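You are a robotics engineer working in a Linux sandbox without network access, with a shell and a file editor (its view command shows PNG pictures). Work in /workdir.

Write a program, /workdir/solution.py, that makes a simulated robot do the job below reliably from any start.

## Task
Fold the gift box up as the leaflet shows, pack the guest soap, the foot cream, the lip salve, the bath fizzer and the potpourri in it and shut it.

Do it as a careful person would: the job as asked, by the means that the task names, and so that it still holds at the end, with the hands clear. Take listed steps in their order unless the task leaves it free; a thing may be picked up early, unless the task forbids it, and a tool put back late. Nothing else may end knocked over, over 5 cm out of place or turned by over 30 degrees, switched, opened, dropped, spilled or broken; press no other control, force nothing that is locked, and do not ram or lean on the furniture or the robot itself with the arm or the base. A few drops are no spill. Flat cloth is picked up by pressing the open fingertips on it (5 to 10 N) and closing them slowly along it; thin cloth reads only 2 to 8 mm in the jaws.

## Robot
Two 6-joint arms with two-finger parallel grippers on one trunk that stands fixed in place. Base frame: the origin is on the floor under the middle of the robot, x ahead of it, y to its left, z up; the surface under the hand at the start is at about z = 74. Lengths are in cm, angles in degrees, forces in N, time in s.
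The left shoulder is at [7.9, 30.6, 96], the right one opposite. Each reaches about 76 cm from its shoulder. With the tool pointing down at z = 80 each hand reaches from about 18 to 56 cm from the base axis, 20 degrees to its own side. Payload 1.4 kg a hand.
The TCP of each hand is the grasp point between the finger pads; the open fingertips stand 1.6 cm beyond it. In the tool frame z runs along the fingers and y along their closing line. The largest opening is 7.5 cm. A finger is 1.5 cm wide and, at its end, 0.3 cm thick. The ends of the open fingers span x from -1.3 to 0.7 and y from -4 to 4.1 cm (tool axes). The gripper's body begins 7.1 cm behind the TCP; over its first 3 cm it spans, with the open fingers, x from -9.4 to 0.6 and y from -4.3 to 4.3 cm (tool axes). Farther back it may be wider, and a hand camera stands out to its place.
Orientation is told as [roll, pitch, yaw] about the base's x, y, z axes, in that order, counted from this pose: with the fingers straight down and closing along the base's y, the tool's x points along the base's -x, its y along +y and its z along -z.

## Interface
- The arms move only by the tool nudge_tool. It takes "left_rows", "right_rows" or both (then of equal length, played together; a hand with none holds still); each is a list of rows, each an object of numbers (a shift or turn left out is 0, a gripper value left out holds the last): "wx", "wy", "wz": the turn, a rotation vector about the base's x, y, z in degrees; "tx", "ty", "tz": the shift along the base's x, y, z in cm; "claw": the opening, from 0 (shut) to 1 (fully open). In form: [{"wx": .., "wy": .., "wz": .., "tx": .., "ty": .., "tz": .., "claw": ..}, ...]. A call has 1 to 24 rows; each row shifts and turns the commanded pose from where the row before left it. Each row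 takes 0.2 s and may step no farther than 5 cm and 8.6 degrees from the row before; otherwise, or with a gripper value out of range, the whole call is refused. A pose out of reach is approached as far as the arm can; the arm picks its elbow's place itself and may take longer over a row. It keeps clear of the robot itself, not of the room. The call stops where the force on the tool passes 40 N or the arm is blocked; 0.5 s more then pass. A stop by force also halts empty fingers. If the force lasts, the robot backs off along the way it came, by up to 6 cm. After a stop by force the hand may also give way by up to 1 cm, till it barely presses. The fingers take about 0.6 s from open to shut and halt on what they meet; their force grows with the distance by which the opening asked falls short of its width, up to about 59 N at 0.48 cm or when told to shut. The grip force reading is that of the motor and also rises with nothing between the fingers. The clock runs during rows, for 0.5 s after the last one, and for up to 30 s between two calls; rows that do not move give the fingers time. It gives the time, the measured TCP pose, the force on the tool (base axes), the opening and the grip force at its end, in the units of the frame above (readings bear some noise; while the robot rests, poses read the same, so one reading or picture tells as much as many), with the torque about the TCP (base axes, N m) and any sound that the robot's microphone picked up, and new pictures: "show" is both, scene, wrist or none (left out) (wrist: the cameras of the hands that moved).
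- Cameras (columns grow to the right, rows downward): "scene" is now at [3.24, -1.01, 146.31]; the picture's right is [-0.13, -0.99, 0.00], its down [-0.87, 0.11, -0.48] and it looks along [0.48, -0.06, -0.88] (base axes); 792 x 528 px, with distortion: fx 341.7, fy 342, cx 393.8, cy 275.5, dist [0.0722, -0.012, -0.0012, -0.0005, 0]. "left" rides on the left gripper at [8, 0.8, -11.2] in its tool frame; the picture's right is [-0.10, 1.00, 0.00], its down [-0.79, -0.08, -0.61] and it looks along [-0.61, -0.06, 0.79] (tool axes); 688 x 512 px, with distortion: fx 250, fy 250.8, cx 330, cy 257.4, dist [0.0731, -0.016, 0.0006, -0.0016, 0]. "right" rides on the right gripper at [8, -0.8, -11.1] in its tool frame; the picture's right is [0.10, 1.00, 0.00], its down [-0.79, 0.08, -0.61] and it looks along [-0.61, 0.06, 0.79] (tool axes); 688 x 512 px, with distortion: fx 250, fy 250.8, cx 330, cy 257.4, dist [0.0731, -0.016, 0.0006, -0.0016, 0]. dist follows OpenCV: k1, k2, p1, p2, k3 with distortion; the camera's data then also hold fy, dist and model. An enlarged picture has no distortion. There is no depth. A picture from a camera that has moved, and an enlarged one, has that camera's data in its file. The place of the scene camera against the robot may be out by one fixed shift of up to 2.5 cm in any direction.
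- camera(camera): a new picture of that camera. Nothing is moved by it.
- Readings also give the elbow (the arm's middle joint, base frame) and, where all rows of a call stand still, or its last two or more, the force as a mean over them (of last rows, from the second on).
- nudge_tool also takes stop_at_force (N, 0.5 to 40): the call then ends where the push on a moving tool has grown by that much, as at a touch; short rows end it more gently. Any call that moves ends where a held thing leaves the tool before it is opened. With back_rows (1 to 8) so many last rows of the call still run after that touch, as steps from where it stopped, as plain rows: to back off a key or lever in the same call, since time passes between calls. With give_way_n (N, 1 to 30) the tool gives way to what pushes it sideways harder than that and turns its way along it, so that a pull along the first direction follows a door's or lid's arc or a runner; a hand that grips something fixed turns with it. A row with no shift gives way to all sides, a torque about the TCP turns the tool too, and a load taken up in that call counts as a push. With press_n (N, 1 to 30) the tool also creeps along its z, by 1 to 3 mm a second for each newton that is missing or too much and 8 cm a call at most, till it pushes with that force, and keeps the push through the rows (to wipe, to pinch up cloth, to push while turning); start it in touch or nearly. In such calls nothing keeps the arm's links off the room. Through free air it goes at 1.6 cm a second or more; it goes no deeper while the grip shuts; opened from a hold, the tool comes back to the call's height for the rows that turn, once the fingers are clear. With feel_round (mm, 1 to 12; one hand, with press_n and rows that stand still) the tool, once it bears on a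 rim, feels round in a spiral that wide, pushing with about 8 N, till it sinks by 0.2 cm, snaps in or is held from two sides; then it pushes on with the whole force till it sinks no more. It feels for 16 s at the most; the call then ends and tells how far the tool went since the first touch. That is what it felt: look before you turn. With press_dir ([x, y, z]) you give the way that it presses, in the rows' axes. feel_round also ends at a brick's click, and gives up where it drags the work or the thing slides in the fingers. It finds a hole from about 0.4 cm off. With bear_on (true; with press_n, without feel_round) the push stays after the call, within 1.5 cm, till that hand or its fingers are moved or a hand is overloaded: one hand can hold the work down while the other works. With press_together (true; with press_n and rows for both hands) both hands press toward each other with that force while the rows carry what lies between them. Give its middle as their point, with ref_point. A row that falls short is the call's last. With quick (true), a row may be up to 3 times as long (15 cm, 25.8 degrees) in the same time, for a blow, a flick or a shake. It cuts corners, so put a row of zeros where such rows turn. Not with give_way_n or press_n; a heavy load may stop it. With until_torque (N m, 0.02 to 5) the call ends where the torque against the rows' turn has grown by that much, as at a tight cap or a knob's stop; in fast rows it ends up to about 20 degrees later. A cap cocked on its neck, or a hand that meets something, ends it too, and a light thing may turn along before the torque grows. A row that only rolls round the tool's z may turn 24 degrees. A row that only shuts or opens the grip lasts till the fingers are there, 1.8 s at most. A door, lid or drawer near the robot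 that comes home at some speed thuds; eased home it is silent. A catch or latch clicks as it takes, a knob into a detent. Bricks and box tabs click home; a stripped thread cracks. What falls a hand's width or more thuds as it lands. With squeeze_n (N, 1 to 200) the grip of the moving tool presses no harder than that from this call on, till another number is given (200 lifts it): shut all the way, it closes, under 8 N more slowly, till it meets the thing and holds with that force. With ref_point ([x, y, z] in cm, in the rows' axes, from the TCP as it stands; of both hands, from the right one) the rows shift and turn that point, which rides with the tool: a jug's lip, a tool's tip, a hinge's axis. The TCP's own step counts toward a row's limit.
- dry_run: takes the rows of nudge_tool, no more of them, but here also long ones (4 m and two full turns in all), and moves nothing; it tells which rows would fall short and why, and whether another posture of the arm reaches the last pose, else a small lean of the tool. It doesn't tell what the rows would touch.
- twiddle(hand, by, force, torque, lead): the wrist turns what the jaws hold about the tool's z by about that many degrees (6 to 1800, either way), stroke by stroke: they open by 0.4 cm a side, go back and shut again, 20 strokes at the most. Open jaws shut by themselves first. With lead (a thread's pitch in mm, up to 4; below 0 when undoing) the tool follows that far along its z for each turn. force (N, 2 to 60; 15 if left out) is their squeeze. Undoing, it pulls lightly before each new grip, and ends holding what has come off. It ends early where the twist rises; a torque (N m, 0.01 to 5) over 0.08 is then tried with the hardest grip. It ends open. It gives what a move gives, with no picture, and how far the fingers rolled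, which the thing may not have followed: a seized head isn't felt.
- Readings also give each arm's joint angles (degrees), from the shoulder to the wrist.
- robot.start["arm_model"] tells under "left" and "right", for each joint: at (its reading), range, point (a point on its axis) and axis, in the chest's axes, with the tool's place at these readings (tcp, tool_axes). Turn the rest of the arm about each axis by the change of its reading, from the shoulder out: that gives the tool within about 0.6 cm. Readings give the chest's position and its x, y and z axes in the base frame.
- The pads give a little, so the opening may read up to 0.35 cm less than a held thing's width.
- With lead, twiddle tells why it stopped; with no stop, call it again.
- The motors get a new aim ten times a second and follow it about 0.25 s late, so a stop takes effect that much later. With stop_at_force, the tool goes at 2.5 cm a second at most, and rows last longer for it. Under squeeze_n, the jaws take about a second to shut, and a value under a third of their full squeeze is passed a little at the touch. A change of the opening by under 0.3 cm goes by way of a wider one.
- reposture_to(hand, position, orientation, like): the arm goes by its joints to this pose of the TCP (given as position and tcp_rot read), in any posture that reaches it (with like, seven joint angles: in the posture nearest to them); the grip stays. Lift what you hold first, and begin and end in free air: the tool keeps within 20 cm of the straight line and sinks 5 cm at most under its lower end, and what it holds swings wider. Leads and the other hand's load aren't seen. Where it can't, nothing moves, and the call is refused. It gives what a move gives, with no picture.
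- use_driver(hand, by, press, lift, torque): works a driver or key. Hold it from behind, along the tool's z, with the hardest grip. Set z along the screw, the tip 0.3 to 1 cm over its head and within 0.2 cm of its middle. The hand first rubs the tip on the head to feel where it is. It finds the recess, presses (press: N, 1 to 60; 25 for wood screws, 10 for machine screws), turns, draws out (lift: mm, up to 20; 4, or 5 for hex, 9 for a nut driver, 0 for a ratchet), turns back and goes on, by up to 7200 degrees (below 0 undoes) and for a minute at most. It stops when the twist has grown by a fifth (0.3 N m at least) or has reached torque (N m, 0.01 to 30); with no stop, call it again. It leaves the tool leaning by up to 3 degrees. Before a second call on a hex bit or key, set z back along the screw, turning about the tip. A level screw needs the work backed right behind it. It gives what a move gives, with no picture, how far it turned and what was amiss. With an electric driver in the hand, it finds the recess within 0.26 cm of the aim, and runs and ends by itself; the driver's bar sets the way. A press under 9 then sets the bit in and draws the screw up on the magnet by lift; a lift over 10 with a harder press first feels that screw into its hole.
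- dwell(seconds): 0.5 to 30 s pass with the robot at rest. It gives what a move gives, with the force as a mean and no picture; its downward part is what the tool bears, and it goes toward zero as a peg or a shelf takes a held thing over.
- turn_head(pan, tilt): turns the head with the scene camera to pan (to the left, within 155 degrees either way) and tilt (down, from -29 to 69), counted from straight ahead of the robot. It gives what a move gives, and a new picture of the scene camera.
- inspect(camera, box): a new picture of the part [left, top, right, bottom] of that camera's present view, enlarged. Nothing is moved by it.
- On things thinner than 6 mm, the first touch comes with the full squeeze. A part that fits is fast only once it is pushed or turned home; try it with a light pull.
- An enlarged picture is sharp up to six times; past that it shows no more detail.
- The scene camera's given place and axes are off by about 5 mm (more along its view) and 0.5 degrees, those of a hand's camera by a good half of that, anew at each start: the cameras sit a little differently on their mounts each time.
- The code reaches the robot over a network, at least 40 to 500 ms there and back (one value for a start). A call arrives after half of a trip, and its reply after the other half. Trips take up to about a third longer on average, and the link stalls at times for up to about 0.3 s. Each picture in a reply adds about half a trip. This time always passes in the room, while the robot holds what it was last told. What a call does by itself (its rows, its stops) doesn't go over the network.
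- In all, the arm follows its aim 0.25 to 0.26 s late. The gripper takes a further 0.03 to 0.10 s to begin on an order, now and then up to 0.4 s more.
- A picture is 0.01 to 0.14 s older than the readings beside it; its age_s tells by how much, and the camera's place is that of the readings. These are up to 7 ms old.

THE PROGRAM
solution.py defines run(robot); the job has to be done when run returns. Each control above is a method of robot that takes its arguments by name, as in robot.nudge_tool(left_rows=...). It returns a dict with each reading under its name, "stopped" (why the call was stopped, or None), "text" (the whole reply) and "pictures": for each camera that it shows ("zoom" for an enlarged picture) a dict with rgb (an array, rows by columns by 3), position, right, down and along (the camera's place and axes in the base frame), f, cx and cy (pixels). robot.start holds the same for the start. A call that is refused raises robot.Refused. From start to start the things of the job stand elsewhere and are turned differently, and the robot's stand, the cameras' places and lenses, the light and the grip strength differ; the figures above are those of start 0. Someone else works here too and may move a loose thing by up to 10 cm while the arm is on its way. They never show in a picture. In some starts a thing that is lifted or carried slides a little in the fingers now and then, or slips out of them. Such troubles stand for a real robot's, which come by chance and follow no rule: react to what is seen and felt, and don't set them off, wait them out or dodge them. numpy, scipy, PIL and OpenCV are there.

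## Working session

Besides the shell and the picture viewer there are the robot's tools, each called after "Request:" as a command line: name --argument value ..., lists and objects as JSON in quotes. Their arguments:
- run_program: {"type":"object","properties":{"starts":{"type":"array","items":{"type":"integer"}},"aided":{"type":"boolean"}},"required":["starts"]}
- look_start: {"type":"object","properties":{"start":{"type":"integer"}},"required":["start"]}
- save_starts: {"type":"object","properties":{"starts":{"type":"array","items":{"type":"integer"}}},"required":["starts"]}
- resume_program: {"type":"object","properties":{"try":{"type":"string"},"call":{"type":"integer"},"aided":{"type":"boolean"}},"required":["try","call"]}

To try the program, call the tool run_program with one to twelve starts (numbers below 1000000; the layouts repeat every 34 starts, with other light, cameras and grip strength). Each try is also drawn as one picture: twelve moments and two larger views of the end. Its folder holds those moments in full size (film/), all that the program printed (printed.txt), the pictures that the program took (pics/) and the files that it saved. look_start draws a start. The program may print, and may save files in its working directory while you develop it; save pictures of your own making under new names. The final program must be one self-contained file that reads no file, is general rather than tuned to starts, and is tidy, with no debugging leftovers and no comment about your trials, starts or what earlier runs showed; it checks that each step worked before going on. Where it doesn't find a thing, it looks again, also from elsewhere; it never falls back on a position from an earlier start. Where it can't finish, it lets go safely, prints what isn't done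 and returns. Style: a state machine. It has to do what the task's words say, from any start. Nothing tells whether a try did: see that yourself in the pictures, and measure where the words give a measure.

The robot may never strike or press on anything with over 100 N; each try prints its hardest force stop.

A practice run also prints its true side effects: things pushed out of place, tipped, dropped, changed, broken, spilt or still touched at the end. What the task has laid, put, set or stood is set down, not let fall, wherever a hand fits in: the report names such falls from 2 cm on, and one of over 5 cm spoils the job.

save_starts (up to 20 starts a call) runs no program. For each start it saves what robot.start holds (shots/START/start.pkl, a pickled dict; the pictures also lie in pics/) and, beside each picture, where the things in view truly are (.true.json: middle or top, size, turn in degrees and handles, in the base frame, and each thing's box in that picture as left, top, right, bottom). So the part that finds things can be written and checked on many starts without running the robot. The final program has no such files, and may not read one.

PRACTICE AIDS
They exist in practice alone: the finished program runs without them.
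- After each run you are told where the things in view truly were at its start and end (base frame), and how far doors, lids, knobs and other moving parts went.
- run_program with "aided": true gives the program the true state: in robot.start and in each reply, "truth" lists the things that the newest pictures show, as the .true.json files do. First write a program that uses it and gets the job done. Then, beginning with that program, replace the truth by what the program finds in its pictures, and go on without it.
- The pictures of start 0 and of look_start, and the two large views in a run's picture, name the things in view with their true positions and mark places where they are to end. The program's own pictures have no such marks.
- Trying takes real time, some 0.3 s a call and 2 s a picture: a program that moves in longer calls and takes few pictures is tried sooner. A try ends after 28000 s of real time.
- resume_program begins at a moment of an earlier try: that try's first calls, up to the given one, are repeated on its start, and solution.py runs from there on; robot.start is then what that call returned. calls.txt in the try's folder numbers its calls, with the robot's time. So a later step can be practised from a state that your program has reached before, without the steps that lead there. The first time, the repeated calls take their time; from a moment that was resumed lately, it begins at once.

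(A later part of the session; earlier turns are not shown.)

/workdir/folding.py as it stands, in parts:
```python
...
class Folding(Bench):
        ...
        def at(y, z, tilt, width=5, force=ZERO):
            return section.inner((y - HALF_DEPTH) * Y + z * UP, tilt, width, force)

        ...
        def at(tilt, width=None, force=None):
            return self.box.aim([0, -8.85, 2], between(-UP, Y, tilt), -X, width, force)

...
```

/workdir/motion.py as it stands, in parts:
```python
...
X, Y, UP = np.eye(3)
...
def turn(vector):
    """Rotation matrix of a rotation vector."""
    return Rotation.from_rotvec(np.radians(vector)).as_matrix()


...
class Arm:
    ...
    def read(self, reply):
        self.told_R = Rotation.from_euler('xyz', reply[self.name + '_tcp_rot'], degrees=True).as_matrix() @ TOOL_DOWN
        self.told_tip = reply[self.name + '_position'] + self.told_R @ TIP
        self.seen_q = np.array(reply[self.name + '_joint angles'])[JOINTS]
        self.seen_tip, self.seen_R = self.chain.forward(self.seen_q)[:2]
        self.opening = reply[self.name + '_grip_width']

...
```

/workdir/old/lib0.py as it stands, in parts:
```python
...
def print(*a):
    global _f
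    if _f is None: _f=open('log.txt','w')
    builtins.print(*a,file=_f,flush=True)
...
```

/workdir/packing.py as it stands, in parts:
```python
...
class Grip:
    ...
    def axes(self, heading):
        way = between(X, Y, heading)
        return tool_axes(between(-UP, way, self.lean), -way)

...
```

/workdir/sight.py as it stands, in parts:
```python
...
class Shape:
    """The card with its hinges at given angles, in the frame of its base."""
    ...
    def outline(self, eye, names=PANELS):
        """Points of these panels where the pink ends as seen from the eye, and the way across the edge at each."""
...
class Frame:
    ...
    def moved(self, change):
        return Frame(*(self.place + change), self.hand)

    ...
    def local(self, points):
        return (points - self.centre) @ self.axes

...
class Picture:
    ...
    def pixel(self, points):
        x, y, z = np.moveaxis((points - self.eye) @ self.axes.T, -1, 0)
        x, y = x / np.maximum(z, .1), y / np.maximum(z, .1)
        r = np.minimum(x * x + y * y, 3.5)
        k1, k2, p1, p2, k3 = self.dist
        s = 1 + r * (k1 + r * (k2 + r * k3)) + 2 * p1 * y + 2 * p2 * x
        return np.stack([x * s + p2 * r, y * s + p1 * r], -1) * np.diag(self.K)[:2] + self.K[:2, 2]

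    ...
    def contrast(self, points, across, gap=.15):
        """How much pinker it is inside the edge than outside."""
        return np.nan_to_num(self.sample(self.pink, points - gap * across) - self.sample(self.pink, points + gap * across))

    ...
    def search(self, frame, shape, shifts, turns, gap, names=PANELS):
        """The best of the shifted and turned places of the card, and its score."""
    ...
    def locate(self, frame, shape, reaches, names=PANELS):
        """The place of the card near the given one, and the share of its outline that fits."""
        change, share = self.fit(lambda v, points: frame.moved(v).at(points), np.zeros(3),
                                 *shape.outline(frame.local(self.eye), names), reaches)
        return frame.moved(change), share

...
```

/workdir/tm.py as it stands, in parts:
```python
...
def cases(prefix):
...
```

```bash
cd /workdir && grep -nE "." runs/080_start56/log.txt | sed -n '/PLAN guest soap/,$p' | grep -vE "FIND (salve|ourri|izzer|cream) scene" | sed -E 's/ F\[[^]]*\]//g' | cut -c1-170 | head -110
```

```text
410:PLAN guest soap right across 0 lean 25 head 46 -> [42.2 -2.7] box[5. -3.3] 90 cpu 0.0
411:[464] FIND soap hand [65.5 -33.5] err [2.1 0.3] 0
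412:[465] straddle:138 r[28.7 -34.1 3.4] e[0.2 -0.2 0.2] w7.15
413:[466] FIND soap hand [65.7 -33.5] err [2.3 0.3] 0
414:[467] rise:59 r[28.5 -34.1 8.8] e[0. -0.2 -0.2] MISS[-7 65 36 55 70 -47] w7.15
415:=== pack call 467 t 1008
416:[469] LOOK [37.3 0.6 -0.5] err [0.4 -0.8 -0.5] share 0.91
420:[473] FIND soap scene [63.8 -34.4] err [0.4 -0.6] 0
422:PLAN guest soap right across 0 lean 25 head 46 -> [42.2 -2.7] box[5. -3.3] 90 cpu 0.0
423:[477] FIND soap hand [66.5 -33.1] err [3.1 0.7] 2
424:=== pack call 478 t 1021
425:[480] LOOK [37.3 0.6 -0.5] err [0.4 -0.8 -0.5] share 0.91
429:[484] FIND soap scene [63.8 -34.4] err [0.4 -0.6] 0
431:PLAN guest soap right across 0 lean 25 head 46 -> [42.2 -2.7] box[5. -3.3] 90 cpu 0.0
432:[488] FIND soap hand [66. -33.3] err [2.6 0.5] 0
433:=== pack call 489 t 1034
434:[491] LOOK [37.3 0.6 -0.5] err [0.4 -0.8 -0.5] share 0.91
438:[495] FIND soap scene [63.8 -34.4] err [0.4 -0.6] 0
440:PLAN guest soap right across 0 lean 25 head 46 -> [42.2 -2.7] box[5. -3.3] 90 cpu 0.0
441:[499] FIND soap hand [65.3 -33.6] err [1.9 0.2] 0
442:[500] straddle:138 r[28.5 -34.3 3.4] e[0.2 -0.3 0.2] w7.15
443:[501] FIND soap hand [65.9 -33.4] err [2.5 0.4] 0
444:[502] rise:59 r[28.2 -34.3 8.4] e[-0. -0.4 -0.6] MISS[-7 65 36 56 70 -47] w7.15
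445:=== pack call 502 t 1051
446:[504] LOOK [37.3 0.6 -0.5] err [0.4 -0.8 -0.5] share 0.91
450:[508] FIND soap scene [63.8 -34.4] err [0.4 -0.6] 0
452:PLAN guest soap right across 0 lean 25 head 46 -> [42.2 -2.7] box[5. -3.3] 90 cpu 0.0
453:[512] FIND soap hand [65.1 -33.6] err [1.7 0.2] 0
454:[513] straddle:138 r[28.2 -34.3 3.6] e[0.1 -0.3 0.4] w7.15
455:[514] FIND soap hand [65.6 -33.5] err [2.2 0.3] 0
456:[515] straddle:138 r[29.1 -34.2 1.] e[0.5 -0.3 0.2] w7.15
457:[516] transfer:114 r[65.9 -33.7 1.] e[0.4 -0.2 0.3] w3.95
458:[517] transfer:119 r[65.1 -33.6 1.6] e[-0.4 -0.1 -1.1] w3.95 soap[62.7 -33.8 75.4]46t2
459:[518] fly:202 r[45.2 -32.5 8.8] e[0.2 -0.3 -0.2] w3.95 soap[47.2 -33.1 85.5]47t4
460:[519] fly:203 r[42.1 -3. 9.] e[-0.1 -0.3 -0.] w3.95 soap[41.6 -3.5 83.5]89t1
461:[520] fly:205 r[42.3 -2.9 8.5] e[0. -0.2 -0.] w3.95 soap[41.7 -3.4 83.]89t1
462:[521] FIND soap hand [42.1 -3.] err [0.4 0.4] 0
463:[522] set_down:181 r[4.9 -3.6 2.4] e[-0.1 -0.4 -0.1] w3.95 soap[41.6 -3.5 76.9]89t1
464:[523] set_down:182 r[4.8 -3.6 0.8] e[-0.2 -0.4 -0.2] w3.95 soap[41.6 -3.5 75.3]89t1
465:[524] set_down:184 r[4.9 -3.5 3.7] e[-0.1 -0.3 -0.3] w5.05 box[37.4 1.1 1.] salve[36.8 0.8 75.1]-59 ourri[41.3 5.2 75.3]-179 izzer[33.4 5.3 75.3]-96
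466:=== pack call 525 t 1087
467:[527] LOOK [37.7 0.4 1.3] err [0.3 -0.7 0.3] share 0.91
471:[531] FIND soap scene [42.2 -4.3] err [0.4 -0.7] 0
473:PLAN guest soap right across 0 lean 10 head 88 -> [42.8 -2.8] box[5. -3.3] 91 cpu 0.0
474:[534] FIND soap hand [42.2 -3.1] err [0.4 0.5] -88
475:[535] straddle:138 r[4.4 -3.7 3.3] e[0.1 -0.2 0.] w6.35
476:[536] FIND soap hand [42.1 -2.5] err [0.3 1.1] -86
477:[537] straddle:138 r[4.3 -3.2 1.] e[-0. -0.3 0.2] w6.35 box[37.5 1.1 2.] soap[42. -3.6 75.3]90
478:[538] transfer:114 r[42.1 -2.7 0.6] e[0. -0.2 -0.2] w3.95 soap[41.7 -3.7 75.3]93
479:[539] transfer:119 r[41.8 -3. 2.1] e[-0.3 -0.5 -0.7] w3.95 soap[41.3 -4. 76.7]93t1
480:[540] fly:202 r[41.9 -2.9 8.5] e[-0.1 -0.4 -0.6] w3.95 soap[41.5 -3.8 83.]93t1
481:[541] fly:203 r[42.8 -3. 9.2] e[0. -0.2 0.1] w3.95 soap[42.2 -3.7 83.8]92
482:[542] fly:205 r[42.7 -3. 8.2] e[-0.1 -0.2 -0.1] w3.95 soap[42.2 -3.8 82.9]92
483:[543] FIND soap hand False
484:[544] set_down:181 r[4.9 -3.5 2.3] e[-0.1 -0.2 -0.] w3.95 soap[42.2 -3.8 77.]92
485:[545] set_down:182 r[4.9 -3.5 0.6] e[-0.1 -0.2 -0.2] w3.95 soap[42.1 -3.8 75.3]92
486:[546] set_down:184 r[4.8 -3.5 3.4] e[-0.2 -0.2 -0.4] w5.05 box[37.7 1. 3.] salve[37. 0.6 75.1]-58 izzer[33.6 5. 75.3]-95
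487:=== pack call 547 t 1119
488:[549] LOOK [38. 0.2 2.6] err [0.3 -0.8 -0.4] share 0.91
492:[553] FIND soap scene [42.7 -4.5] err [0.4 -0.7] 1
494:PLAN foot cream right across 180 lean 10 head 272 -> [36. -4.7] box[-2.2 -4.8] 363 cpu 0.0
495:[557] FIND cream hand [53.6 -38.5] err [1. -0.7] 1
496:[558] straddle:138 r[14. -39.7 3.1] e[0.1 -0.3 0.1] w6.15
497:[559] FIND cream hand [53.6 -38.7] err [1. -0.9] 0
498:[560] straddle:138 r[14. -39.9 0.6] e[0.1 -0.3 0.1] w6.15
499:[561] transfer:114 r[53.8 -38.9 0.6] e[0.1 -0.2 0.1] w2.95 cream[52.9 -37.8 75.]-88
500:[562] transfer:119 r[53.3 -38.9 1.7] e[-0.4 -0.2 -0.8] w2.95 cream[52.4 -37.8 75.9]-88t1
501:[563] fly:202 r[44.9 -37.3 9.7] e[-0.1 -0.2 -0.4] w2.95 cream[44.2 -36.2 84.1]-88t1
502:[564] fly:203 r[36.4 -4.6 9.9] e[0.4 0.1 -0.1] w2.95 cream[35.3 -4.4 84.6]3t1
503:[565] fly:205 r[36. -4.8 8.2] e[0. -0.1 -0.1] w2.95 cream[35. -4.6 83.]3t1
504:[566] FIND cream hand [36. -4.8] err [1. -0.2] 0
505:[567] set_down:181 r[-2.2 -5. 2.1] e[-0.1 -0.2 -0.2] w2.95 cream[34.9 -4.6 76.9]3t1
506:[568] set_down:182 r[-2.1 -4.8 0.7] e[0. -0. -0.1] w2.95 box[37.7 0.9 3.] cream[35. -4.4 75.4]3t1
507:[569] set_down:184 r[-2.4 -4.9 3.6] e[-0.2 -0.1 -0.2] w4.05 box[37.5 0.5 4.] ourri[41.3 4.8 75.3]-176 izzer[33.4 4.6 75.3]-94 soap[42.2 -4.2 75.3]93 cream[35. -4.8 75
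508:=== pack call 570 t 1154
509:[572] LOOK [37.9 -0.3 3.7] err [0.4 -0.8 -0.3] share 0.90
513:[576] FIND soap scene [42.6 -4.9] err [0.4 -0.7] 0
515:=== shut call 577 t 1158
516:[579] LOOK [37.9 -0.3 3.7] err [0.4 -0.8 -0.3] share 0.91
517:MEAS bw:32/39 lid:42/35 Nw:91/88 Fw:82/89 flap:49/47
518:[580] raise_back:276 l[-0.1 33.9 7.8] e[-0.1 0.1 0.1] w0.00 r[0.1 -13.5 7.7] e[0.1 -0.4 -0.2] w0.00
519:[581] raise_back:277 l[-0. 16.3 4.2] e[-0. 0.1 0.2] w0.00 r[-0.1 -10.2 2.8] e[-0.1 -0.3 -0.2] w0.00
520:[582] raise_back:278 l[-0.4 8.8 6.3] e[-0.4 -0.1 0.2] w0.00 r[-0.2 -9.7 2.7] e[-0.2 0.1 -0.2] w0.00 box[37.6 -0.1 4.] bw=89 lid=38 salve[37. 0. 75.1]-57 ourri[41.3 4.
521:[583] raise_back:279
522:[584] raise_back:280 l[0.1 18.9 6.2] e[0.1 0.1 -0.] w0.00 r[-0.2 -10. 2.6] e[-0.2 -0.2 -0.3] w0.00 bw=45
523:[585] lower_lid:285 l[0.2 20.2 6.4] e[0.2 0.2 0.1] w7.45
524:[586] lower_lid:286 l[-0.4 8. 7.] e[-0.4 -0.3 0.2] w7.45 r[-0.6 -9.4 2.9] e[-0.6 0.4 -0.1] w0.00 box[37.5 0.2 4.] bw=84 lid=45 salve[36.9 0.3 75.1]-57 ourri[41.2 4.6 
525:[587] lower_lid:288 l[-0.3 6.8 5.9] e[-0.3 -0.3 -0.1] w7.45 bw=90 lid=64
526:[588] lower_lid:289
527:[589] lower_lid:292 l[-0.3 7.1 5.7] e[-0.3 0. -0.3] w7.47 r[-0.1 -17.2 4.7] e[-0.1 -0.1 -0.3] w0.00 lid=67 cream[35. -5. 75.3]5
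528:[590] LOOK [37.8 -0.5 4.1] err [0.3 -0.7 0.1] share 0.91
529:[591] lower_lid:295 l[-0.3 7.4 5.6] e[-0.3 0.3 -0.4] w7.47 r[0. -13.3 6.8] e[0. -0.3 -0.1] w0.00
530:[592] tuck_flap:301 l[-0. 6.6 6.6] e[-0. -0.4 0.6] w7.45 r[0. -6.6 6.1] e[0. 0. -0.] w0.00 box[37.5 0.1 4.] bw=88 lid=63 flap=107
531:[593] tuck_flap:303 l[-0. 6.6 6.6] e[-0. 0.2 1.5] r[-3 2 0] w7.42 r[-0.1 -7.6 5.1] e[-0.1 -0.3 -0.2] w0.00 box[37.6 0. 4.] bw=90 lid=66 flap=101
532:[594] tuck_flap:304 l[-0.1 5.5 5.1] e[-0.1 -0.8 0.3] w7.50 r[-0.4 -9.6 5.6] e[-0.4 0.4 -0.9] w0.00 box[37.5 -1.5 2.]t1 bw=87 lid=87 flap=95 salve[36.9 -1.4 75.3]-59t1
533:[595] tuck_flap:305 l[-0. 5.6 4.9] e[-0. -0.7 0.2] w7.50 r[-0. -6.3 10.8] e[-0. -0.3 -0.2] w0.00 box[37.5 -1.7 2.] flap=90 salve[36.9 -1.9 75.1]-59 ourri[41.4 2.4 75.
534:[596] tuck_flap:306 r[-0. -6.2 6.7] e[-0. -0.2 0.3] w0.00
535:[597] press_lid:311 r[-0.1 -6.2 6.4] e[-0.1 -0.2 1.] w0.00
536:[598] press_lid:312
537:[599] leave_box:315 l[-0. 31.8 14.8] e[-0. 0. 0.1] w7.45
538:=== shut call 600 t 1228
539:[602] LOOK [37.8 -2.4 1.9] err [0.3 -0.7 -0.1] share 0.78
540:MEAS bw:85/87? lid:90/88? Nw:81/88? Fw:57/89? flap:67/90
541:=== END done call 602 t 1232 Ns=89 Fs=89 Nfe=90 Ffe=90 Nbe=89 Fbe=89 fw=89 top=86 in=94 bw=87 lid=88 Nw=88 Fw=89 flap=90
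```

```bash
cd /workdir && sed -n '/=== hand_over/,$p' runs/080_start29/log.txt | sed -E 's/ F\[[^]]*\]//g' | cut -c1-170 | head -24; echo; grep -h -B0 -A7 -E "PLAN.*lean (25|30|35|40|44|48)" runs/06[045]_start*/log.txt runs/080_start{55,57,58,60,61,62,63,71}/log.txt | grep -E "PLAN|FIND.*hand|fly:" | sed -E 's/ F\[[^]]*\]//g; s/ cpu.*//' | cut -c1-130 | head -70
```

```text
=== hand_over call 232 t 574
[234] FIND ourri scene [66.7 34.1] err [-0.1 -0.9] 0
PLAN potpourri left across 0 lean 35 head 9 -> [41.5 -18.1] box[4.5 -19.5] 345 cpu 0.1
[237] FIND ourri hand [68.1 34.6] err [1.3 -0.4] 2
[238] straddle:138 l[29.6 34.1 3.9] e[0.1 0.1 0.5] w7.50
[239] FIND ourri hand [68.5 34.8] err [1.7 -0.2] 2
[240] straddle:138 l[29.9 34.2 1.1] e[-0.2 0.1 0.2] w7.50
[241] transfer:114 l[68.3 34.9 1.] e[-0.2 0.1 0.2] w4.47
[242] transfer:119 l[68. 34.9 1.8] e[-0.5 0.1 -1.] w4.47 ourri[66.4 35. 75.7]9t1
[243] fly:202 l[60.1 34.1 8.7] e[15.1 1.4 0.] w2.67 ourri[69. 34.2 75.]1 !!['stopped in row 9 (left hand): the held thing left the tool; the commanded pose is now the mea
PRINT hand_over: stopped in row 9 (left hand): the held thing left the tool; the commanded pose is now the measured one
[244] back_off:43 l[21.7 33.4 8.6] e[0.1 0.1 -0.1] w0.00 r[-14.4 -46.8 25.1] e[-0.2 0.1 0.1] w7.50
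[245] release:123 l[18.7 32.7 12.] e[-0.2 0. -0.8] w2.01
[247] back_off:43 l[18.8 32.7 13.3] e[-0. 0.1 -0.7] w2.01 r[-14.5 -46.8 25.1] e[-0.3 0.1 0.1] w7.50
[248] release:123 r[-14.4 -46.9 30.1] e[-0.2 0. 0.1] r[-5 -5 -1] MISS[-45 -8 94 86 90 0] w7.50
[249] rise:59 r[-14.3 -46.9 30.1] e[-0.1 0. 0.1] r[-5 -5 0] MISS[-45 -8 94 86 90 0] w7.50
=== hand_over call 251 t 610
[253] FIND ourri scene [68.9 33.3] err [-0.1 -0.9] 0
PLAN potpourri left across 0 lean 40 head 2 -> [44.5 -18.2] box[7.5 -19.5] 345 cpu 0.1
[256] FIND ourri hand [70.5 33.4] err [1.5 -0.8] 0
[257] straddle:138 l[32.1 32.9 3.2] e[0.1 0. -0.3] w7.50
[258] FIND ourri hand [71.7 33.4] err [2.7 -0.8] 0
[261] FIND ourri scene [69. 33.3] err [-0. -0.9] 0
=== hand_over call 261 t 627

PLAN foot cream right across 0 lean 40 head 34 -> [49.5 -36.] box[13. -35.9] 0
[420] FIND cream hand [68.7 -35.] err [0.4 1.6] 2
[424] fly:162 r[44.7 -33.2 2.7] e[-0.3 0. -0.2] w2.96 cream[44.5 -34.3 76.6]-143t1
[425] fly:163 r[44.6 -35.4 2.6] e[-0.4 0. -0.4] w2.96 cream[44.1 -35.9 76.5]-180t2
[426] fly:165 r[49.3 -36.1 3.] e[-0.2 -0.1 0.1] w2.96 cream[48.9 -36.6 76.9]-179t1
PLAN bath fizzer left across 0 lean 25 head 30 -> [31.2 -21.3] box[-4.5 -22.5] 315
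[261] FIND izzer hand [46.3 48.] err [-0.1 1.2]
[265] fly:162 l[45.2 47.5 7.9] e[0.2 0.1 -0.3] w4.66 izzer[45.1 46.3 82.1]-28t1
[266] fly:163 l[31.1 -21. 8.] e[-0.1 0.2 -0.1] w4.66 izzer[30.5 -21.4 82.4]-103t1
[267] fly:165 l[31. -21.1 2.7] e[-0.2 0.1 0.] w4.66 izzer[30.6 -21.5 77.1]-103t1
PLAN potpourri left across 270 lean 30 head 408 -> [36.1 -20.4] box[0. -21.] 330
[253] FIND ourri hand [61.7 54.4] err [1.1 1.4] 1
PLAN potpourri left across 270 lean 30 head 408 -> [36.1 -20.4] box[0. -21.] 330
[260] FIND ourri hand [61.6 54.4] err [1. 1.4] 1
[264] fly:162 l[45. 47.4 7.8] e[0. 0.3 -0.4] w4.96 ourri[43.9 46.2 82.]-43t1
[265] fly:163 l[36.1 -20.1 7.9] e[-0.1 0.3 -0.2] w4.96 ourri[33.6 -19.3 81.7]-121t2
[266] fly:165 l[35.8 -20.2 2.6] e[-0.3 0.2 -0.2] w4.96 ourri[33.6 -19.2 76.4]-121t2
PLAN potpourri left across 180 lean 30 head 354 -> [39.7 -18.3] box[4.5 -19.5] 345
[225] FIND ourri hand [67. 39.6] err [1.3 0.3] 0
[229] fly:162 l[44.8 36.3 8.] e[-0.2 0.1 -0.1] w4.46 ourri[43.9 35.9 81.9]174t1
[230] fly:163 l[39.3 -18.1 8.2] e[-0.4 0.2 0.] w4.46 ourri[37.8 -18.5 82.2]165t1
[231] fly:165 l[39.2 -18.2 2.8] e[-0.5 0. -0.] w4.46 ourri[37.8 -18.6 76.8]165t1
PLAN bath fizzer left across 0 lean 40 head 30 -> [44.1 -22.9] box[9. -24.] 315
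[243] FIND izzer hand [46.8 48.] err [1. 0.5]
[247] fly:162 l[44.8 47.4 8.1] e[-0.2 0.2 -0.1] w4.64 izzer[43.7 46.9 82.]76t1
[248] fly:163 l[43.7 -22.5 8.1] w4.64 izzer[42.5 -22.4 82.6]1
[250] fly:165 l[43.9 -22.8 3.1] e[-0.2 0.1 0.2] w4.64 izzer[42.6 -22.7 77.4]0t1
PLAN lip salve right across 0 lean 35 head 0 -> [49.5 -33.] box[9.7 -33.5] 0
[462] FIND salve hand [67.8 -32.8] err [0.5 -0.2]
[466] fly:162 r[45.2 -31.8 2.7] e[0.2 0. -0.1] w4.06 salve[44.6 -31.5 76.6]-13t1
[467] fly:163 r[45.1 -32.7 2.7] e[0.1 0. -0.1] w4.06 salve[44.6 -32.4 76.6]-13t1
[468] fly:165 r[49.8 -33.1 3.] e[0.3 -0.1 0.2] w4.06 salve[49.2 -32.7 76.9]-13t1
PLAN bath fizzer left across 0 lean 25 head 15 -> [42.6 -15.9] box[6. -16.5] 285
[287] FIND izzer hand [54. 47.9] err [0.7 -0.7]
[291] fly:162 l[44.6 44.4 8.] e[-0.4 -0. -0.2] w4.68 izzer[44.2 44.9 82.1]137t1
[292] fly:163 l[42.3 -15.9 8.3] e[-0.3 0.1 0.2] w4.68 izzer[42.5 -14.9 82.4]47
[293] fly:165 l[42.1 -16. 3.1] e[-0.4 -0.1 0.4] w4.68 izzer[42.5 -14.9 77.2]47
PLAN bath fizzer left across 0 lean 25 head 15 -> [45.4 -13.9] box[7.5 -15.] 300
[277] FIND izzer hand [54.2 47.8] err [0.8 -0.7]
[281] fly:162 l[44.9 44.2 8.] e[-0.1 -0.1 -0.2] w4.66 izzer[44.2 44.7 82.2]-34t1
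[282] fly:163 l[44.9 -13.3 8.2] e[-0.1 0.1 0.1] w4.66 izzer[44.5 -11.9 82.6]-108
[283] fly:165 l[45.2 -13.7 2.7] e[-0.2 0.2 -0.] w4.66 izzer[44.8 -12.3 77.1]-108
PLAN bath fizzer right across 0 lean 25 head 75 -> [38.2 5.3] box[-4.4 4.6] 90
[390] FIND izzer hand [44.9 -12.2] err [0.1 0.2]
[394] fly:162 r[44.9 -12.4 7.9] e[-0. -0.1 -0.3] w4.67 izzer[44.8 -12.5 82.1]-109t1
[395] fly:163 r[38.3 5. 7.9] e[0. -0.4 -0.2] w4.67 izzer[38.1 5. 82.3]-93t1
[397] FIND izzer hand False
PLAN guest soap right across 270 lean 40 head 339 -> [49.5 -25.5] box[7.6 -26.1] 0
[411] FIND soap hand [70.9 -26.1] err [1.5 -0.9] -2
[415] fly:162 r[45. -28. 2.5] e[0. -0.2 -0.4] w5.71 soap[43.7 -27.1 75.1]-113t2
[416] fly:163 r[44.9 -26.2 2.5] e[-0.1 -0.2 -0.4] w5.71 soap[43.5 -25.7 75.2]-90t2
[417] fly:165 r[49.7 -25.7 2.8] e[0.2 -0.2 -0.1] w5.71 soap[48.3 -25.2 75.4]-90t3
PLAN bath fizzer left across 0 lean 25 head 30 -> [40.3 -14.2] box[4.5 -15.] 270
[267] FIND izzer hand [33. 48.1] err [-0.1 -0.]
[271] fly:162 l[33. 48.2 8.3] e[-0.1 0.1 0.2] w4.68 izzer[33.1 48.4 82.6]-133
[272] fly:163 l[40. -14. 8.5] e[-0.3 0.1 0.3] w4.68 izzer[40.1 -13.9 82.6]108
[273] fly:165 l[40.1 -14.2 3.2] e[-0.2 0. 0.5] w4.68 izzer[40.1 -14. 77.4]107
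PLAN lip salve right across 0 lean 48 head 15 -> [44.4 -15.6] box[9. -16.5] 15
[223] FIND salve hand [69.5 -6.4] err [1.5 1.]
[227] fly:164 r[44.9 -15.4 6.7] e[-0.1 -0.2 -0.2] w4.06 salve[43.6 -16.6 80.6]39t1
[228] fly:165 r[44.2 -15.9 6.7] e[-0.2 -0.2 -0.2] w4.06 salve[42.8 -16.9 80.6]39t1
[229] fly:167 r[44.1 -15.9 2.8] e[-0.3 -0.2 -0.3] w4.06 salve[42.7 -16.9 76.7]39t1
PLAN potpourri left across 180 lean 35 head 354 -> [33.8 -19.9] box[-1.5 -21.] 330
[240] FIND ourri hand [67. 39.6] err [1.3 0.3] 0
[244] fly:164 l[44.7 36.2 8.5] e[-0.3 0.1 -0.1] w4.46 ourri[43.7 35.8 82.4]174t1
[245] fly:165 l[33.9 -20. 8.8] e[0.1 -0. 0.2] w4.46 ourri[32.5 -20.2 82.7]150
[246] fly:167 l[33.6 -19.7 3.] e[-0.2 0.2 0.1] w4.46 ourri[32.4 -20. 77.]150
PLAN bath fizzer right across 0 lean 25 head 75 -> [33.9 5.6] box[-4.2 4.8] 90
[390] FIND izzer hand [36.2 -12.3] err [0.3 1.3]
[394] fly:164 r[36. -12.4 8.4] e[-0.3 -0.2 -0.1] w4.64 izzer[35.6 -13.5 82.7]-61
```

```bash
cd /workdir && cat > st.py <<'E'
# st.py RUN... : true box-local places of the items when 'shut' begins
import sys,glob,re,numpy as np
from motion import turn,UP
for run in sys.argv[1:]:
  for d in sorted(glob.glob(f'runs/{run}_start*')):
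    t=open(d+'/log.txt').read()
    if '=== shut' not in t: continue
    end=re.search(r'END.*',t)[0];t=t[:t.index('=== shut')]
    L=re.findall(r'LOOK \[([^]]*)\] err \[([^]]*)\]',t)[-1];b=np.array(L[0].split(),float)-np.array(L[1].split(),float)
    hand=1 if re.findall(r'PLAN foot cream (\w+)',t)[-1]=='right' else -1
    o=''
    for n in 'salve ourri izzer soap cream'.split():
        m=re.findall(r'FIND '+n+r' scene \[([^]]*)\] err \[([^]]*)\]',t)[-1];c=np.array(m[0].split(),float)-np.array(m[1].split(),float)
        l=(np.r_[c-b[:2],0]@turn(UP*b[2]))[:2]*[1,hand];o+=f' {n[-4:]} {l[0]:4.1f},{l[1]:4.1f}'
    print(d[5:].replace('start',''),o,re.search(r'lid=\d+',end)[0])
E
python3 st.py 064 065 080; ls runs/080_start56/pics | sed -n '1,400p' | grep -E "^52|^54" | tr '\n' ' '; cat runs/080_start56/pics/$(ls runs/080_start56/pics | grep -E "right.json" | tail -1)
```

```text
064_14  alve -0.4, 0.1 urri  4.1, 4.5 zzer -4.2, 4.3 soap  3.7,-3.6 ream -3.6,-5.1 lid=94
064_18  alve -0.7,-0.1 urri  4.0, 3.1 zzer -5.0, 4.3 soap  4.5,-4.2 ream -2.9,-5.3 lid=94
064_34  alve -1.0, 0.1 urri  4.2, 3.5 zzer -4.1, 4.5 soap  4.6,-3.8 ream -2.5,-5.2 lid=94
064_37  alve -0.4, 0.0 urri  4.1, 4.3 zzer -4.2, 4.0 soap  4.6,-4.1 ream -2.9,-4.9 lid=94
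064_41  alve -0.4, 0.2 urri  3.4, 4.5 zzer -4.8, 4.5 soap  4.2,-3.4 ream -3.3,-4.7 lid=94
064_42  alve -0.7, 0.4 urri  4.1, 4.5 zzer -4.5, 4.6 soap  3.7,-3.6 ream -3.6,-4.9 lid=94
064_44  alve -0.6, 0.4 urri  4.3, 4.6 zzer -4.1, 4.2 soap  4.0,-3.6 ream -3.4,-5.2 lid=94
064_45  alve -0.6, 0.1 urri  4.0, 3.8 zzer -4.1, 3.6 soap  4.5,-4.2 ream -3.1,-5.0 lid=94
064_51  alve -1.0,-0.1 urri  4.0, 4.6 zzer -4.8, 4.7 soap  4.0,-3.5 ream -2.6,-5.0 lid=94
064_53  alve -0.7, 0.0 urri  3.5, 4.4 zzer -4.6, 4.2 soap  4.4,-4.6 ream -3.1,-5.1 lid=94
065_18  alve -0.4, 0.2 urri  4.0, 4.1 zzer -4.8, 4.2 soap  4.6,-4.3 ream -3.0,-5.1 lid=94
065_46  alve -0.8, 0.1 urri  3.9, 4.3 zzer -3.9, 4.3 soap  4.4,-4.2 ream -2.9,-5.0 lid=94
065_47  alve -0.5,-0.1 urri  4.0, 4.3 zzer -4.9, 4.0 soap  4.5,-4.1 ream -3.1,-4.9 lid=94
065_49  alve -0.7, 0.0 urri  4.1, 4.6 zzer -4.3, 3.8 soap  4.7,-3.9 ream -2.9,-5.1 lid=94
065_69  alve -0.8, 0.1 urri  3.8, 4.4 zzer -4.9, 4.1 soap  3.7,-3.5 ream -3.3,-5.0 lid=95
065_70  alve -1.0,-0.1 urri  4.2, 4.2 zzer -3.9, 4.0 soap  4.4,-4.0 ream -2.6,-5.1 lid=94
065_72  alve -0.9,-0.1 urri  3.7, 3.7 zzer -4.6, 4.3 soap  4.3,-4.3 ream -2.6,-5.1 lid=94
065_73  alve -1.0,-0.1 urri  4.0, 4.4 zzer -3.9, 4.5 soap  3.7,-3.5 ream -3.6,-5.0 lid=94
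065_74  alve -0.9, 0.1 urri  4.0, 3.9 zzer -4.2, 4.2 soap  3.8,-3.7 ream -3.6,-5.1 lid=94
065_77  alve -0.8, 0.3 urri  4.1, 4.4 zzer -4.7, 4.2 soap  4.0,-3.4 ream -3.3,-5.1 lid=94
080_55  alve -1.0,-0.2 urri  3.8, 3.7 zzer -4.5, 4.5 soap  3.8,-3.4 ream -2.7,-5.1 lid=94
080_56  alve -0.6, 0.0 urri  4.1, 4.0 zzer -3.8, 4.4 soap  4.4,-5.0 ream -2.9,-5.1 lid=88
080_57  alve -1.0,-0.1 urri  4.1, 3.1 zzer -4.8, 4.3 soap  4.6,-4.4 ream -2.6,-5.2 lid=94
080_58  alve -0.8, 0.2 urri  3.5, 4.5 zzer -4.1, 3.7 soap  4.6,-4.2 ream -2.9,-5.2 lid=94
080_60  alve -1.0, 0.3 urri  4.0, 4.3 zzer -4.4, 4.0 soap  4.3,-4.1 ream -3.3,-5.1 lid=94
080_61  alve -0.9, 0.0 urri  4.3, 4.3 zzer -4.1, 4.2 soap  4.5,-3.9 ream -3.2,-5.0 lid=94
080_62  alve -0.9, 0.5 urri  3.9, 4.5 zzer -4.5, 4.6 soap  4.4,-4.0 ream -2.7,-4.9 lid=94
080_63  alve -0.9,-0.2 urri  3.9, 4.3 zzer -4.3, 4.1 soap  4.5,-4.1 ream -2.8,-4.9 lid=94
080_71  alve -0.8, 0.2 urri  4.3, 4.5 zzer -4.2, 4.2 soap  4.6,-4.1 ream -2.6,-5.1 lid=94
521_right.json 521_right.png 523_right.json 523_right.png 526_zoom.json 526_zoom.png 527_zoom.json 527_zoom.png 528_zoom.json 528_zoom.png 529_zoom.json 529_zoom.png 540_zoom.json 540_zoom.png 541_zoom.json 541_zoom.png 542_zoom.json 542_zoom.png 543_zoom.json 543_zoom.png 546_right.json 546_right.png 549_zoom.json 549_zoom.png {"position": [24.1, -4.33, 93.24], "right": [-0.0921, 0.994, 0.06], "down": [0.6193, 0.0101, 0.785], "along": [0.7797, 0.1095, -0.6165], "f": 250.0, "cx": 330.0, "cy": 257.4, "fy": 250.8, "dist": [0.0731, -0.016, 0.0006, -0.0016, 0], "model": "radial", "age_s": 0.029}
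```

```bash
cd /workdir && for d in runs/064_* runs/065_* runs/080_*; do a=$(grep -E "^MEAS bw" $d/log.txt | tail -1 | sed -E 's/MEAS bw:([0-9]+).* lid:([0-9]+).*/\1+\2/'); z=$(grep -E "press_lid.*e\[" $d/log.txt | tail -1 | sed -E 's/.* e\[([^]]*)\].*/\1/' | awk '{print $3}'); echo -n "$(basename $d | sed s/start//):$a,$z  "; done; echo; sed -n '/=== square_sides/,$p' runs/080_start59/log.txt | sed -E 's/ F\[[^]]*\]//g' | cut -c1-170 | grep -vE "back_off|release|rise" | head -60
```

```text
064_14:85+93,-0.5  064_18:85+93,-0.3  064_34:85+93,-0.3  064_37:85+93,-0.3  064_41:85+93,-0.3  064_42:86+92,-0.4  064_44:87+91,-0.5  064_45:86+95,-0.5  064_51:86+92,-0.3  064_53:85+93,-0.4  065_18:85+93,-0.3  065_46:84+94,-0.2  065_47:85+93,-0.4  065_49:85+93,-0.3  065_69:85+93,-0.3  065_70:85+93,-0.3  065_72:85+93,-0.3  065_73:85+93,-0.4  065_74:85+94,-0.3  065_77:86+92,-0.4  080_29:,  080_54:,  080_55:86+92,-0.3  080_56:85+90,1.  080_57:85+93,-0.2  080_58:85+93,-0.3  080_59:,  080_60:85+94,-0.5  080_61:87+91,-0.4  080_62:86+92,-0.3  080_63:85+94,-0.3  080_71:85+93,-0.4  
=== square_sides call 135 t 282
[138] LOOK [37.4 2. -0.3] err [2.1 0.3 0.7] share 0.59
MEAS Ns:70/77? Nfe:-4/-1 Nbe:2/-1 Fs:84/77? Ffe:3/-1? Fbe:-4/-1?
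[142] push_over:100 r[-12.2 -4.1 8.5] e[-0. -0.1 0.3] w0.00
[143] push_over:101 r[-6.2 -4. 2.6] e[-0.1 -0. 0.5] w0.00 Ns=145 Nfe=-22 Nbe=-22
[144] push_over:103 Ns=158 Nfe=-70 Nbe=-70
[145] push_over:104 r[-10.5 -3.9 10.2] e[-0. 0.1 -0.1] w0.00 Ns=94 Nfe=-38 Nbe=-38
=== square_sides call 146 t 323
[148] LOOK [37.3 1.9 -0.4] err [2. 0.3 0.6] share 0.64
MEAS Ns:87/94? Nfe:-10/-38 Nbe:-36/-38 Fs:83/77? Ffe:2/-1? Fbe:-3/-1?
[152] push_over:100 l[11.1 4. 8.4] e[-0. -0. 0.1] w0.00
[153] push_over:101 l[6.1 4.4 1.7] e[0. 0.4 -0.3] w0.00 Fs=138 Ffe=-6 Fbe=-6
[154] push_over:103 box[35.2 1.7 -1.] Ffe=-8 Fbe=-8
[155] push_over:104 l[10.5 4.2 9.9] e[0. 0.2 -0.3] w0.00 Fs=82 Ffe=-1 Fbe=-1
=== square_sides call 156 t 363
[159] LOOK [36.8 2. -0.8] err [1.6 0.3 0.2] share 0.59
MEAS Ns:91/94? Nfe:-36/-38 Nbe:-36/-38 Fs:84/82? Ffe:-1/-1? Fbe:-2/-1?
=== ears call 159 t 368
[161] LOOK [36.8 2. -0.8] err [1.6 0.3 0.2] share 0.92
MEAS Ns:91/94? Nfe:-36/-38 Nbe:-36/-38 Fs:84/82? Ffe:0/-1? Fbe:-2/-1?
[165] LOOK [36.8 2. -0.8] err [1.6 0.3 0.2] share 0.87
[166] turn_ear:117 l[9.6 13.4 9.] e[0.2 0. 0.] w4.52
[167] turn_ear:118 l[9.5 13.3 3.2] e[0.1 -0.1 0.1] w4.52
[168] grip:110 l[8.6 13.4 3.] e[-0. -0.1 -0.1] w0.20 box[35.3 1.7 -1.]
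[169] turn_ear:120 l[4.3 6.7 3.] w0.22 Fs=89 Fbe=116
[170] turn_ear:120 l[6.8 4.5 2.9] e[-0.3 -0. -0.2] w0.22 box[35.2 1.7 -1.] Fbe=158
[171] turn_ear:121
[172] turn_ear:122 l[3.9 8.8 3.] e[-0.2 0.1 -0.1] w0.20 Fbe=92
[175] LOOK [36.8 2. -0.8] err [1.6 0.3 0.2] share 0.84
[176] turn_ear:117 l[-10.9 11.1 9.1] e[0. -0.1 0.1] w4.52
[177] turn_ear:118 l[-10.1 11.1 2.9] e[0.8 -0.1 0.] w4.52 Ns=99 Nbe=-32
[178] grip:110 l[-8.2 11.5 3.] e[-0.6 -0.4 0.1] w0.20 box[35.2 2. -1.] Ns=91 Nbe=21
[179] turn_ear:120 l[-7.6 6.7 3.] e[-0.4 0.9 0.1] r[1 2 3] w0.20 Nbe=150
[180] turn_ear:121
[181] turn_ear:122 l[-6.2 9. 2.9] e[-0.9 0.3 0.] w0.20 Nbe=93
=== ears call 184 t 450
[186] LOOK [36.8 2.3 -1.1] err [1.6 0.3 -0.1] share 0.83
MEAS Ns:89/91? Nfe:-36/-38 Nbe:91/88 Fs:83/82? Ffe:0/-1? Fbe:93/92?
[190] LOOK [36.8 2.3 -1.1] err [1.6 0.3 -0.1] share 0.86
[191] turn_ear:117 r[9.3 -13.2 9.1] e[-0. 0.2 0.1] w4.52
[192] turn_ear:118 r[9.2 -13.1 3.2] e[-0.1 0.3 0.1] w4.52
[193] grip:110 r[8.8 -13.2 3.1] e[0.1 0.2 -0.] w0.20 box[35.3 1.9 -1.] Fs=90
[194] turn_ear:120 r[4.8 -6.7 3.] w0.22 Ffe=116
[195] turn_ear:120 r[7.1 -4.7 3.] e[-0. -0.2 -0.1] r[0 -1 3] w0.22 box[35.2 1.9 -1.] Ffe=156
[196] turn_ear:121
[197] turn_ear:122 r[4.3 -8.7 3.] e[0.2 -0. -0.1] w0.20 Ffe=92
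[200] LOOK [36.7 2.2 -1.4] err [1.5 0.3 -0.4] share 0.85
[201] turn_ear:117 r[-11. -11. 9.1] e[-0.1 0.2 0.1] w4.52
[202] turn_ear:118 r[-11.9 -11.1 4.9] e[-1. 0.1 2.] w4.44 Ns=81
[203] grip:110 r[-9.6 -10.4 4.8] e[-2. 1.5 1.9] r[5 5 2] w0.00
PRINT ears: the card is not in the jaws
=== ears call 211 t 525
[213] LOOK [36.7 2.2 -1.3] err [1.5 0.3 -0.3] share 0.85
MEAS Ns:90/92? Nfe:-30/-30 Nbe:92/88 Fs:84/83? Ffe:91/92? Fbe:93/92?
[217] LOOK [36.7 2.2 -1.3] err [1.5 0.3 -0.3] share 0.86
[218] turn_ear:117 r[-10.6 -11.4 9.1] e[0.1 -0. 0.1] w4.50
[219] turn_ear:118 r[-10.8 -11.2 5.] e[-0.1 0.2 2.1] w4.44
[220] grip:110 r[-9.3 -10.6 4.8] e[-1.8 1.3 1.9] r[4 4 2] w0.00 box[35.1 1.9 -1.] Ns=81 Nfe=-32
PRINT ears: the card is not in the jaws
=== ears call 228 t 564
```

```bash
cd /workdir && cat dm.py tm.py; grep -E "LOOK|===" runs/080_start59/log.txt | head -30 | cut -c1-120; grep -nE "inspect" runs/080_start59/calls.txt | sed -n '14,24p' | cut -c1-160; ls runs/080_start59/*.pkl | xargs -n1 basename | tr '\n' ' '
```

```text
import sys;sys.path.insert(0,'/workdir')
from tm import *
def draw(j,angles,base,at=(0,0,3),k=1.5):
    p=j.picture;im=cv2.resize(base,None,fx=k,fy=k,interpolation=cv2.INTER_LINEAR)
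    pts,ac=Shape(angles).outline(j.box.local(p.eye));pts,ac=j.box.at(pts),ac@j.box.axes.T
    c=p.contrast(pts+np.linspace(-.35,.35,5)[:,None,None]*ac,ac).max(0)
    for (u,v),q in zip(p.pixel(pts),c): cv2.circle(im,(int(k*u+.5),int(k*v+.5)),2,(0,255,0) if q>.6 else (0,200,255) if q>.3 else (0,0,255),-1)
    print((np.clip(c,0,1)-.45).sum());u,v=(k*p.pixel(j.box.at(at))).astype(int)
    return cv2.copyMakeBorder(im,250,250,250,250,0)[v+50:v+450,u:u+500]
if __name__=='__main__':
  for f,j,T in cases(sys.argv[1]):
    if sys.argv[2] in f:
        g=cv2.cvtColor((j.picture.pink*255).astype('u1'),cv2.COLOR_GRAY2BGR);T={**j.angles,**T};at=eval(sys.argv[4]) if len(sys.argv)>4 else (0,0,3)
        cv2.imwrite('pics/m.png',np.hstack([draw(j,T,cv2.imread(f),at),draw(j,T,g,at),draw(j,{**T,**eval(sys.argv[3])},g,at)]))
# offline measure test: python3 tm.py RUNprefix
import sys,glob,re,json,pickle,time
from PIL import Image
from job import *
AB={'near side':'Ns','far side':'Fs','near front ear':'Nfe','far front ear':'Ffe','near back ear':'Nbe','far back ear':'Fbe','front':'fw','top':'top','inner':'in','back':'bw','lid':'lid','near wing':'Nw','far wing':'Fw','flap':'flap'};BA={v:k for k,v in AB.items()}
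class U(pickle.Unpickler):
    def persistent_load(s,i): return None
def cases(prefix):
    for d in sorted(glob.glob(f'runs/{prefix}*')):
        pk=sorted(glob.glob(d+'/state_*.pkl'));calls=[int(l.split()[0]) for l in open(d+'/calls.txt') if 'inspect' in l];pics=sorted(glob.glob(d+'/pics/*zoom.png'),key=lambda f:int(f.split('/')[-1].split('_')[0]))
        pics=dict(zip(calls[::-1],pics[::-1]));L=open(d+'/log.txt').read().split('\n')
        for a,b in zip(L,L[1:]):
            if b.startswith('MEAS') and 'LOOK' in a:
                n=int(a[1:a.index(']')]);j=U(open([p for p in pk if int(p.split('state_')[1][:3])<n][-1],'rb')).load()
                data=json.load(open(pics[n][:-3]+'json'));data['rgb']=np.array(Image.open(pics[n]).convert('RGB'));j.picture=Picture(data,*j.eyes.correction)
                j.box=Frame(*map(float,re.search(r'LOOK \[(.*?)\]',a)[1].split()),j.box.hand)
                yield pics[n],j,{BA[k]:float(t) for k,t in re.findall(r'(\w+):-?\d+/(-?\d+|nan)',b)}
if __name__=='__main__':
    for f,j,T in cases(sys.argv[1]):
        t=time.time()
        if 'far side' in T: j.measure_sides()
        elif 'front' in T: j.measure_front()
        else: continue
        if max(abs(j.angles[k]-v) for k,v in T.items())>=float(sys.argv[2]): print(f[5:],' '.join(f'{AB[k]}{v:.0f}{j.angles[k]-v:+.0f}' for k,v in T.items()),f'{time.time()-t:.1f}')
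=== survey call 0 t 0
=== calibrate call 4 t 6 edge 24.75
[5] LOOK [41.2 -11.6 23.9] err [1.6 0.2 -0.1] share 0.90
[24] LOOK [41.2 -11.6 23.9] err [1.6 0.2 -0.1] share 0.90
[25] LOOK [41.2 -11.6 23.9] err [1.6 0.2 -0.1] share 0.90
[44] LOOK [41.2 -11.6 23.9] err [1.6 0.2 -0.1] share 0.90
=== clear call 44 t 82
=== clear call 63 t 118
=== clear call 81 t 147
=== drag call 81 t 147
[83] LOOK [41.2 -11.6 23.9] err [1.6 0.2 -0.1] share 0.90
[88] LOOK [41.5 -2.1 6.5] err [1.5 0.3 0.5] share 0.77
[90] LOOK [41.5 -0.1 1.7] err [1.5 0.3 -0.3] share 0.79
=== drag call 91 t 168
[93] LOOK [41.5 -0.1 1.7] err [1.5 0.3 -0.3] share 0.89
=== near_side call 93 t 172
[94] LOOK [41.5 -0.1 1.6] err [1.5 0.3 -0.4] share 0.90
=== far_side call 111 t 220
[114] LOOK [37.5 -1.1 2.8] err [2.1 0.3 0.8] share 0.51
[120] LOOK [34.9 2.5 -0.9] err [1.5 0.4 0.1] share 0.59
=== square_sides call 135 t 282
[138] LOOK [37.4 2. -0.3] err [2.1 0.3 0.7] share 0.59
=== square_sides call 146 t 323
[148] LOOK [37.3 1.9 -0.4] err [2. 0.3 0.6] share 0.64
=== square_sides call 156 t 363
[159] LOOK [36.8 2. -0.8] err [1.6 0.3 0.2] share 0.59
=== ears call 159 t 368
[161] LOOK [36.8 2. -0.8] err [1.6 0.3 0.2] share 0.92
[165] LOOK [36.8 2. -0.8] err [1.6 0.3 0.2] share 0.87
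[175] LOOK [36.8 2. -0.8] err [1.6 0.3 0.2] share 0.84
94:94 173.2 s inspect
113:113 224.8 s inspect
114:114 225.4 s inspect
119:119 238.2 s inspect
120:120 238.8 s inspect
137:137 287.5 s inspect
138:138 288.1 s inspect
148:148 328.5 s inspect
158:158 368.0 s inspect
159:159 368.7 s inspect
161:161 374.2 s inspect
state_000_survey0.pkl state_004_calibrate0.pkl state_044_clear0.pkl state_063_clear1.pkl state_081_clear2.pkl state_081_drag0.pkl state_091_drag1.pkl state_093_near_side0.pkl state_111_far_side0.pkl state_135_square_sides0.pkl state_146_square_sides1.pkl state_156_square_sides2.pkl state_159_ears0.pkl state_184_ears1.pkl state_211_ears2.pkl state_228_ears3.pkl state_245_ears4.pkl state_262_ears5.pkl state_279_ears6.pkl 
```

```bash
cd /workdir && cat > t.py <<'E'
from dm import *
ims=[]
for f,j,T in cases('080_start59'):
    T={**j.angles,**T};p=j.picture;base=cv2.imread(f)
    for d in ([0,0,0],[-.5,0,-.8]):
        box,share=p.locate(j.box.moved(d),Shape(T),(.5,.3));print(f,box.place,share, p.locate(j.box.moved(d),Shape(T),(1,.5,.3))[0].place)
        pts,ac=Shape(T).outline(box.local(p.eye));pts,ac=box.at(pts),ac@box.axes.T;c=p.contrast(pts,ac)
        im=base.copy() if d[0]==0 else cv2.cvtColor((p.pink*255).astype('u1'),cv2.COLOR_GRAY2BGR)
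        for (u,v),q in zip(p.pixel(pts),c): cv2.circle(im,(int(u+.5),int(v+.5)),2,(0,255,0) if q>.6 else (0,200,255) if q>.3 else (0,0,255),-1)
        ims.append(im)
    break
cv2.imwrite('pics/m.png',np.vstack(ims))
E
python3 t.py; sed -n '/=== near_side/,/=== square/p' runs/080_start59/log.txt | sed -E 's/ F\[[^]]*\]//g' | cut -c1-150 | grep -E "Ns|LOOK|box" | head -20
```

```text
runs/080_start59/pics/142_zoom.png [37.53947926 -1.0522265   2.77005671] 0.524390243902439 [37.53691073 -1.05252553  2.76903943]
runs/080_start59/pics/142_zoom.png [36.86855951 -1.06718709  1.61284965] 0.7303030303030303 [36.86878361 -1.06748553  1.61167186]
[94] LOOK [41.5 -0.1 1.6] err [1.5 0.3 -0.4] share 0.90
[100] catch:45 r[-9.8 -4.7 0.6] e[-0.5 -0.2 0.3] w7.50 box[40.1 -0.4 2.]
[101] catch:54 r[-9. -4.8 2.8] e[-0.7 -1. -0.5] w7.50 box[40.4 -0.8 4.]t5 Fs=5 bw=2
[102] lift_side:62 r[-7.1 -4.3 11.2] e[0. -0.5 -0.] w6.06 box[41.5 -0.9 5.]t27 Ns=5 Fs=27 bw=8 Fw=2
[103] lift_side:63 r[-7. -3.9 10.8] e[-0.6 -0.1 -0.2] w3.54 box[42. -1.1 6.]t30 Fs=30
[104] lift_side:64 r[-7.3 -3.6 10.8] e[0.6 0.3 0.6] w0.22 box[41.5 -0.9 5.]t26 Ns=37 Fs=26
[105] rise:59 l[11.6 7. 5.7] e[0.1 -0. -0.3] w0.00 box[42.3 -0.7 4.]t25 Fs=16 bw=-0
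[106] near_side:145 l[7.5 21.8 15.7] e[-0. -0.2 -0.3] w0.00 box[42.4 -0.7 4.]t25
[107] roll_side:72 r[-12.2 -2.7 3.5] e[0.9 0.3 1.] r[0 -3 0] w0.20 box[36.5 -0.6 2.]t1 Ns=89
[108] roll_side:73 r[-11.3 -2.9 2.8] e[0.2 0.1 0.9] w0.20 box[35. -1.1 1.] Ns=136 Fs=12
[110] roll_side:75 r[-13.9 -3.1 3.9] e[-0.2 -0.1 -0.1] w0.20 box[35.5 -1.4 2.]t2 Ns=77
[111] release:123 r[-15.2 -5.9 11.4] e[-0. 0.1 0.2] w2.00 box[35.4 -1.4 2.]
[114] LOOK [37.5 -1.1 2.8] err [2.1 0.3 0.8] share 0.51
MEAS Ns:70/77?
[116] grip:110 r[-9.4 0.1 2.5] e[0.1 0.1 0.1] w0.20 box[35.3 -1.1 3.] Ns=85
[117] carry:105 r[-12.1 3.9 2.5] e[0.2 0.3 0.1] w0.20 box[32.6 1.9 0.]
[118] far_side:158 r[-8.5 0.5 2.7] e[1. 0.5 0.3] w0.20 box[33.4 2.1 -1.]t1 Ns=82
[120] LOOK [34.9 2.5 -0.9] err [1.5 0.4 0.1] share 0.59
[122] catch:44 l[11.8 7.8 1.6] e[0.2 0.2 0.1] w7.50 box[33.5 2.1 -1.]t1
[124] catch:54 l[7.4 7. 3.2] e[-1.1 0.2 -0.1] r[0 3 0] w7.50 box[31.9 2.6 1.]t5 Ns=91
```

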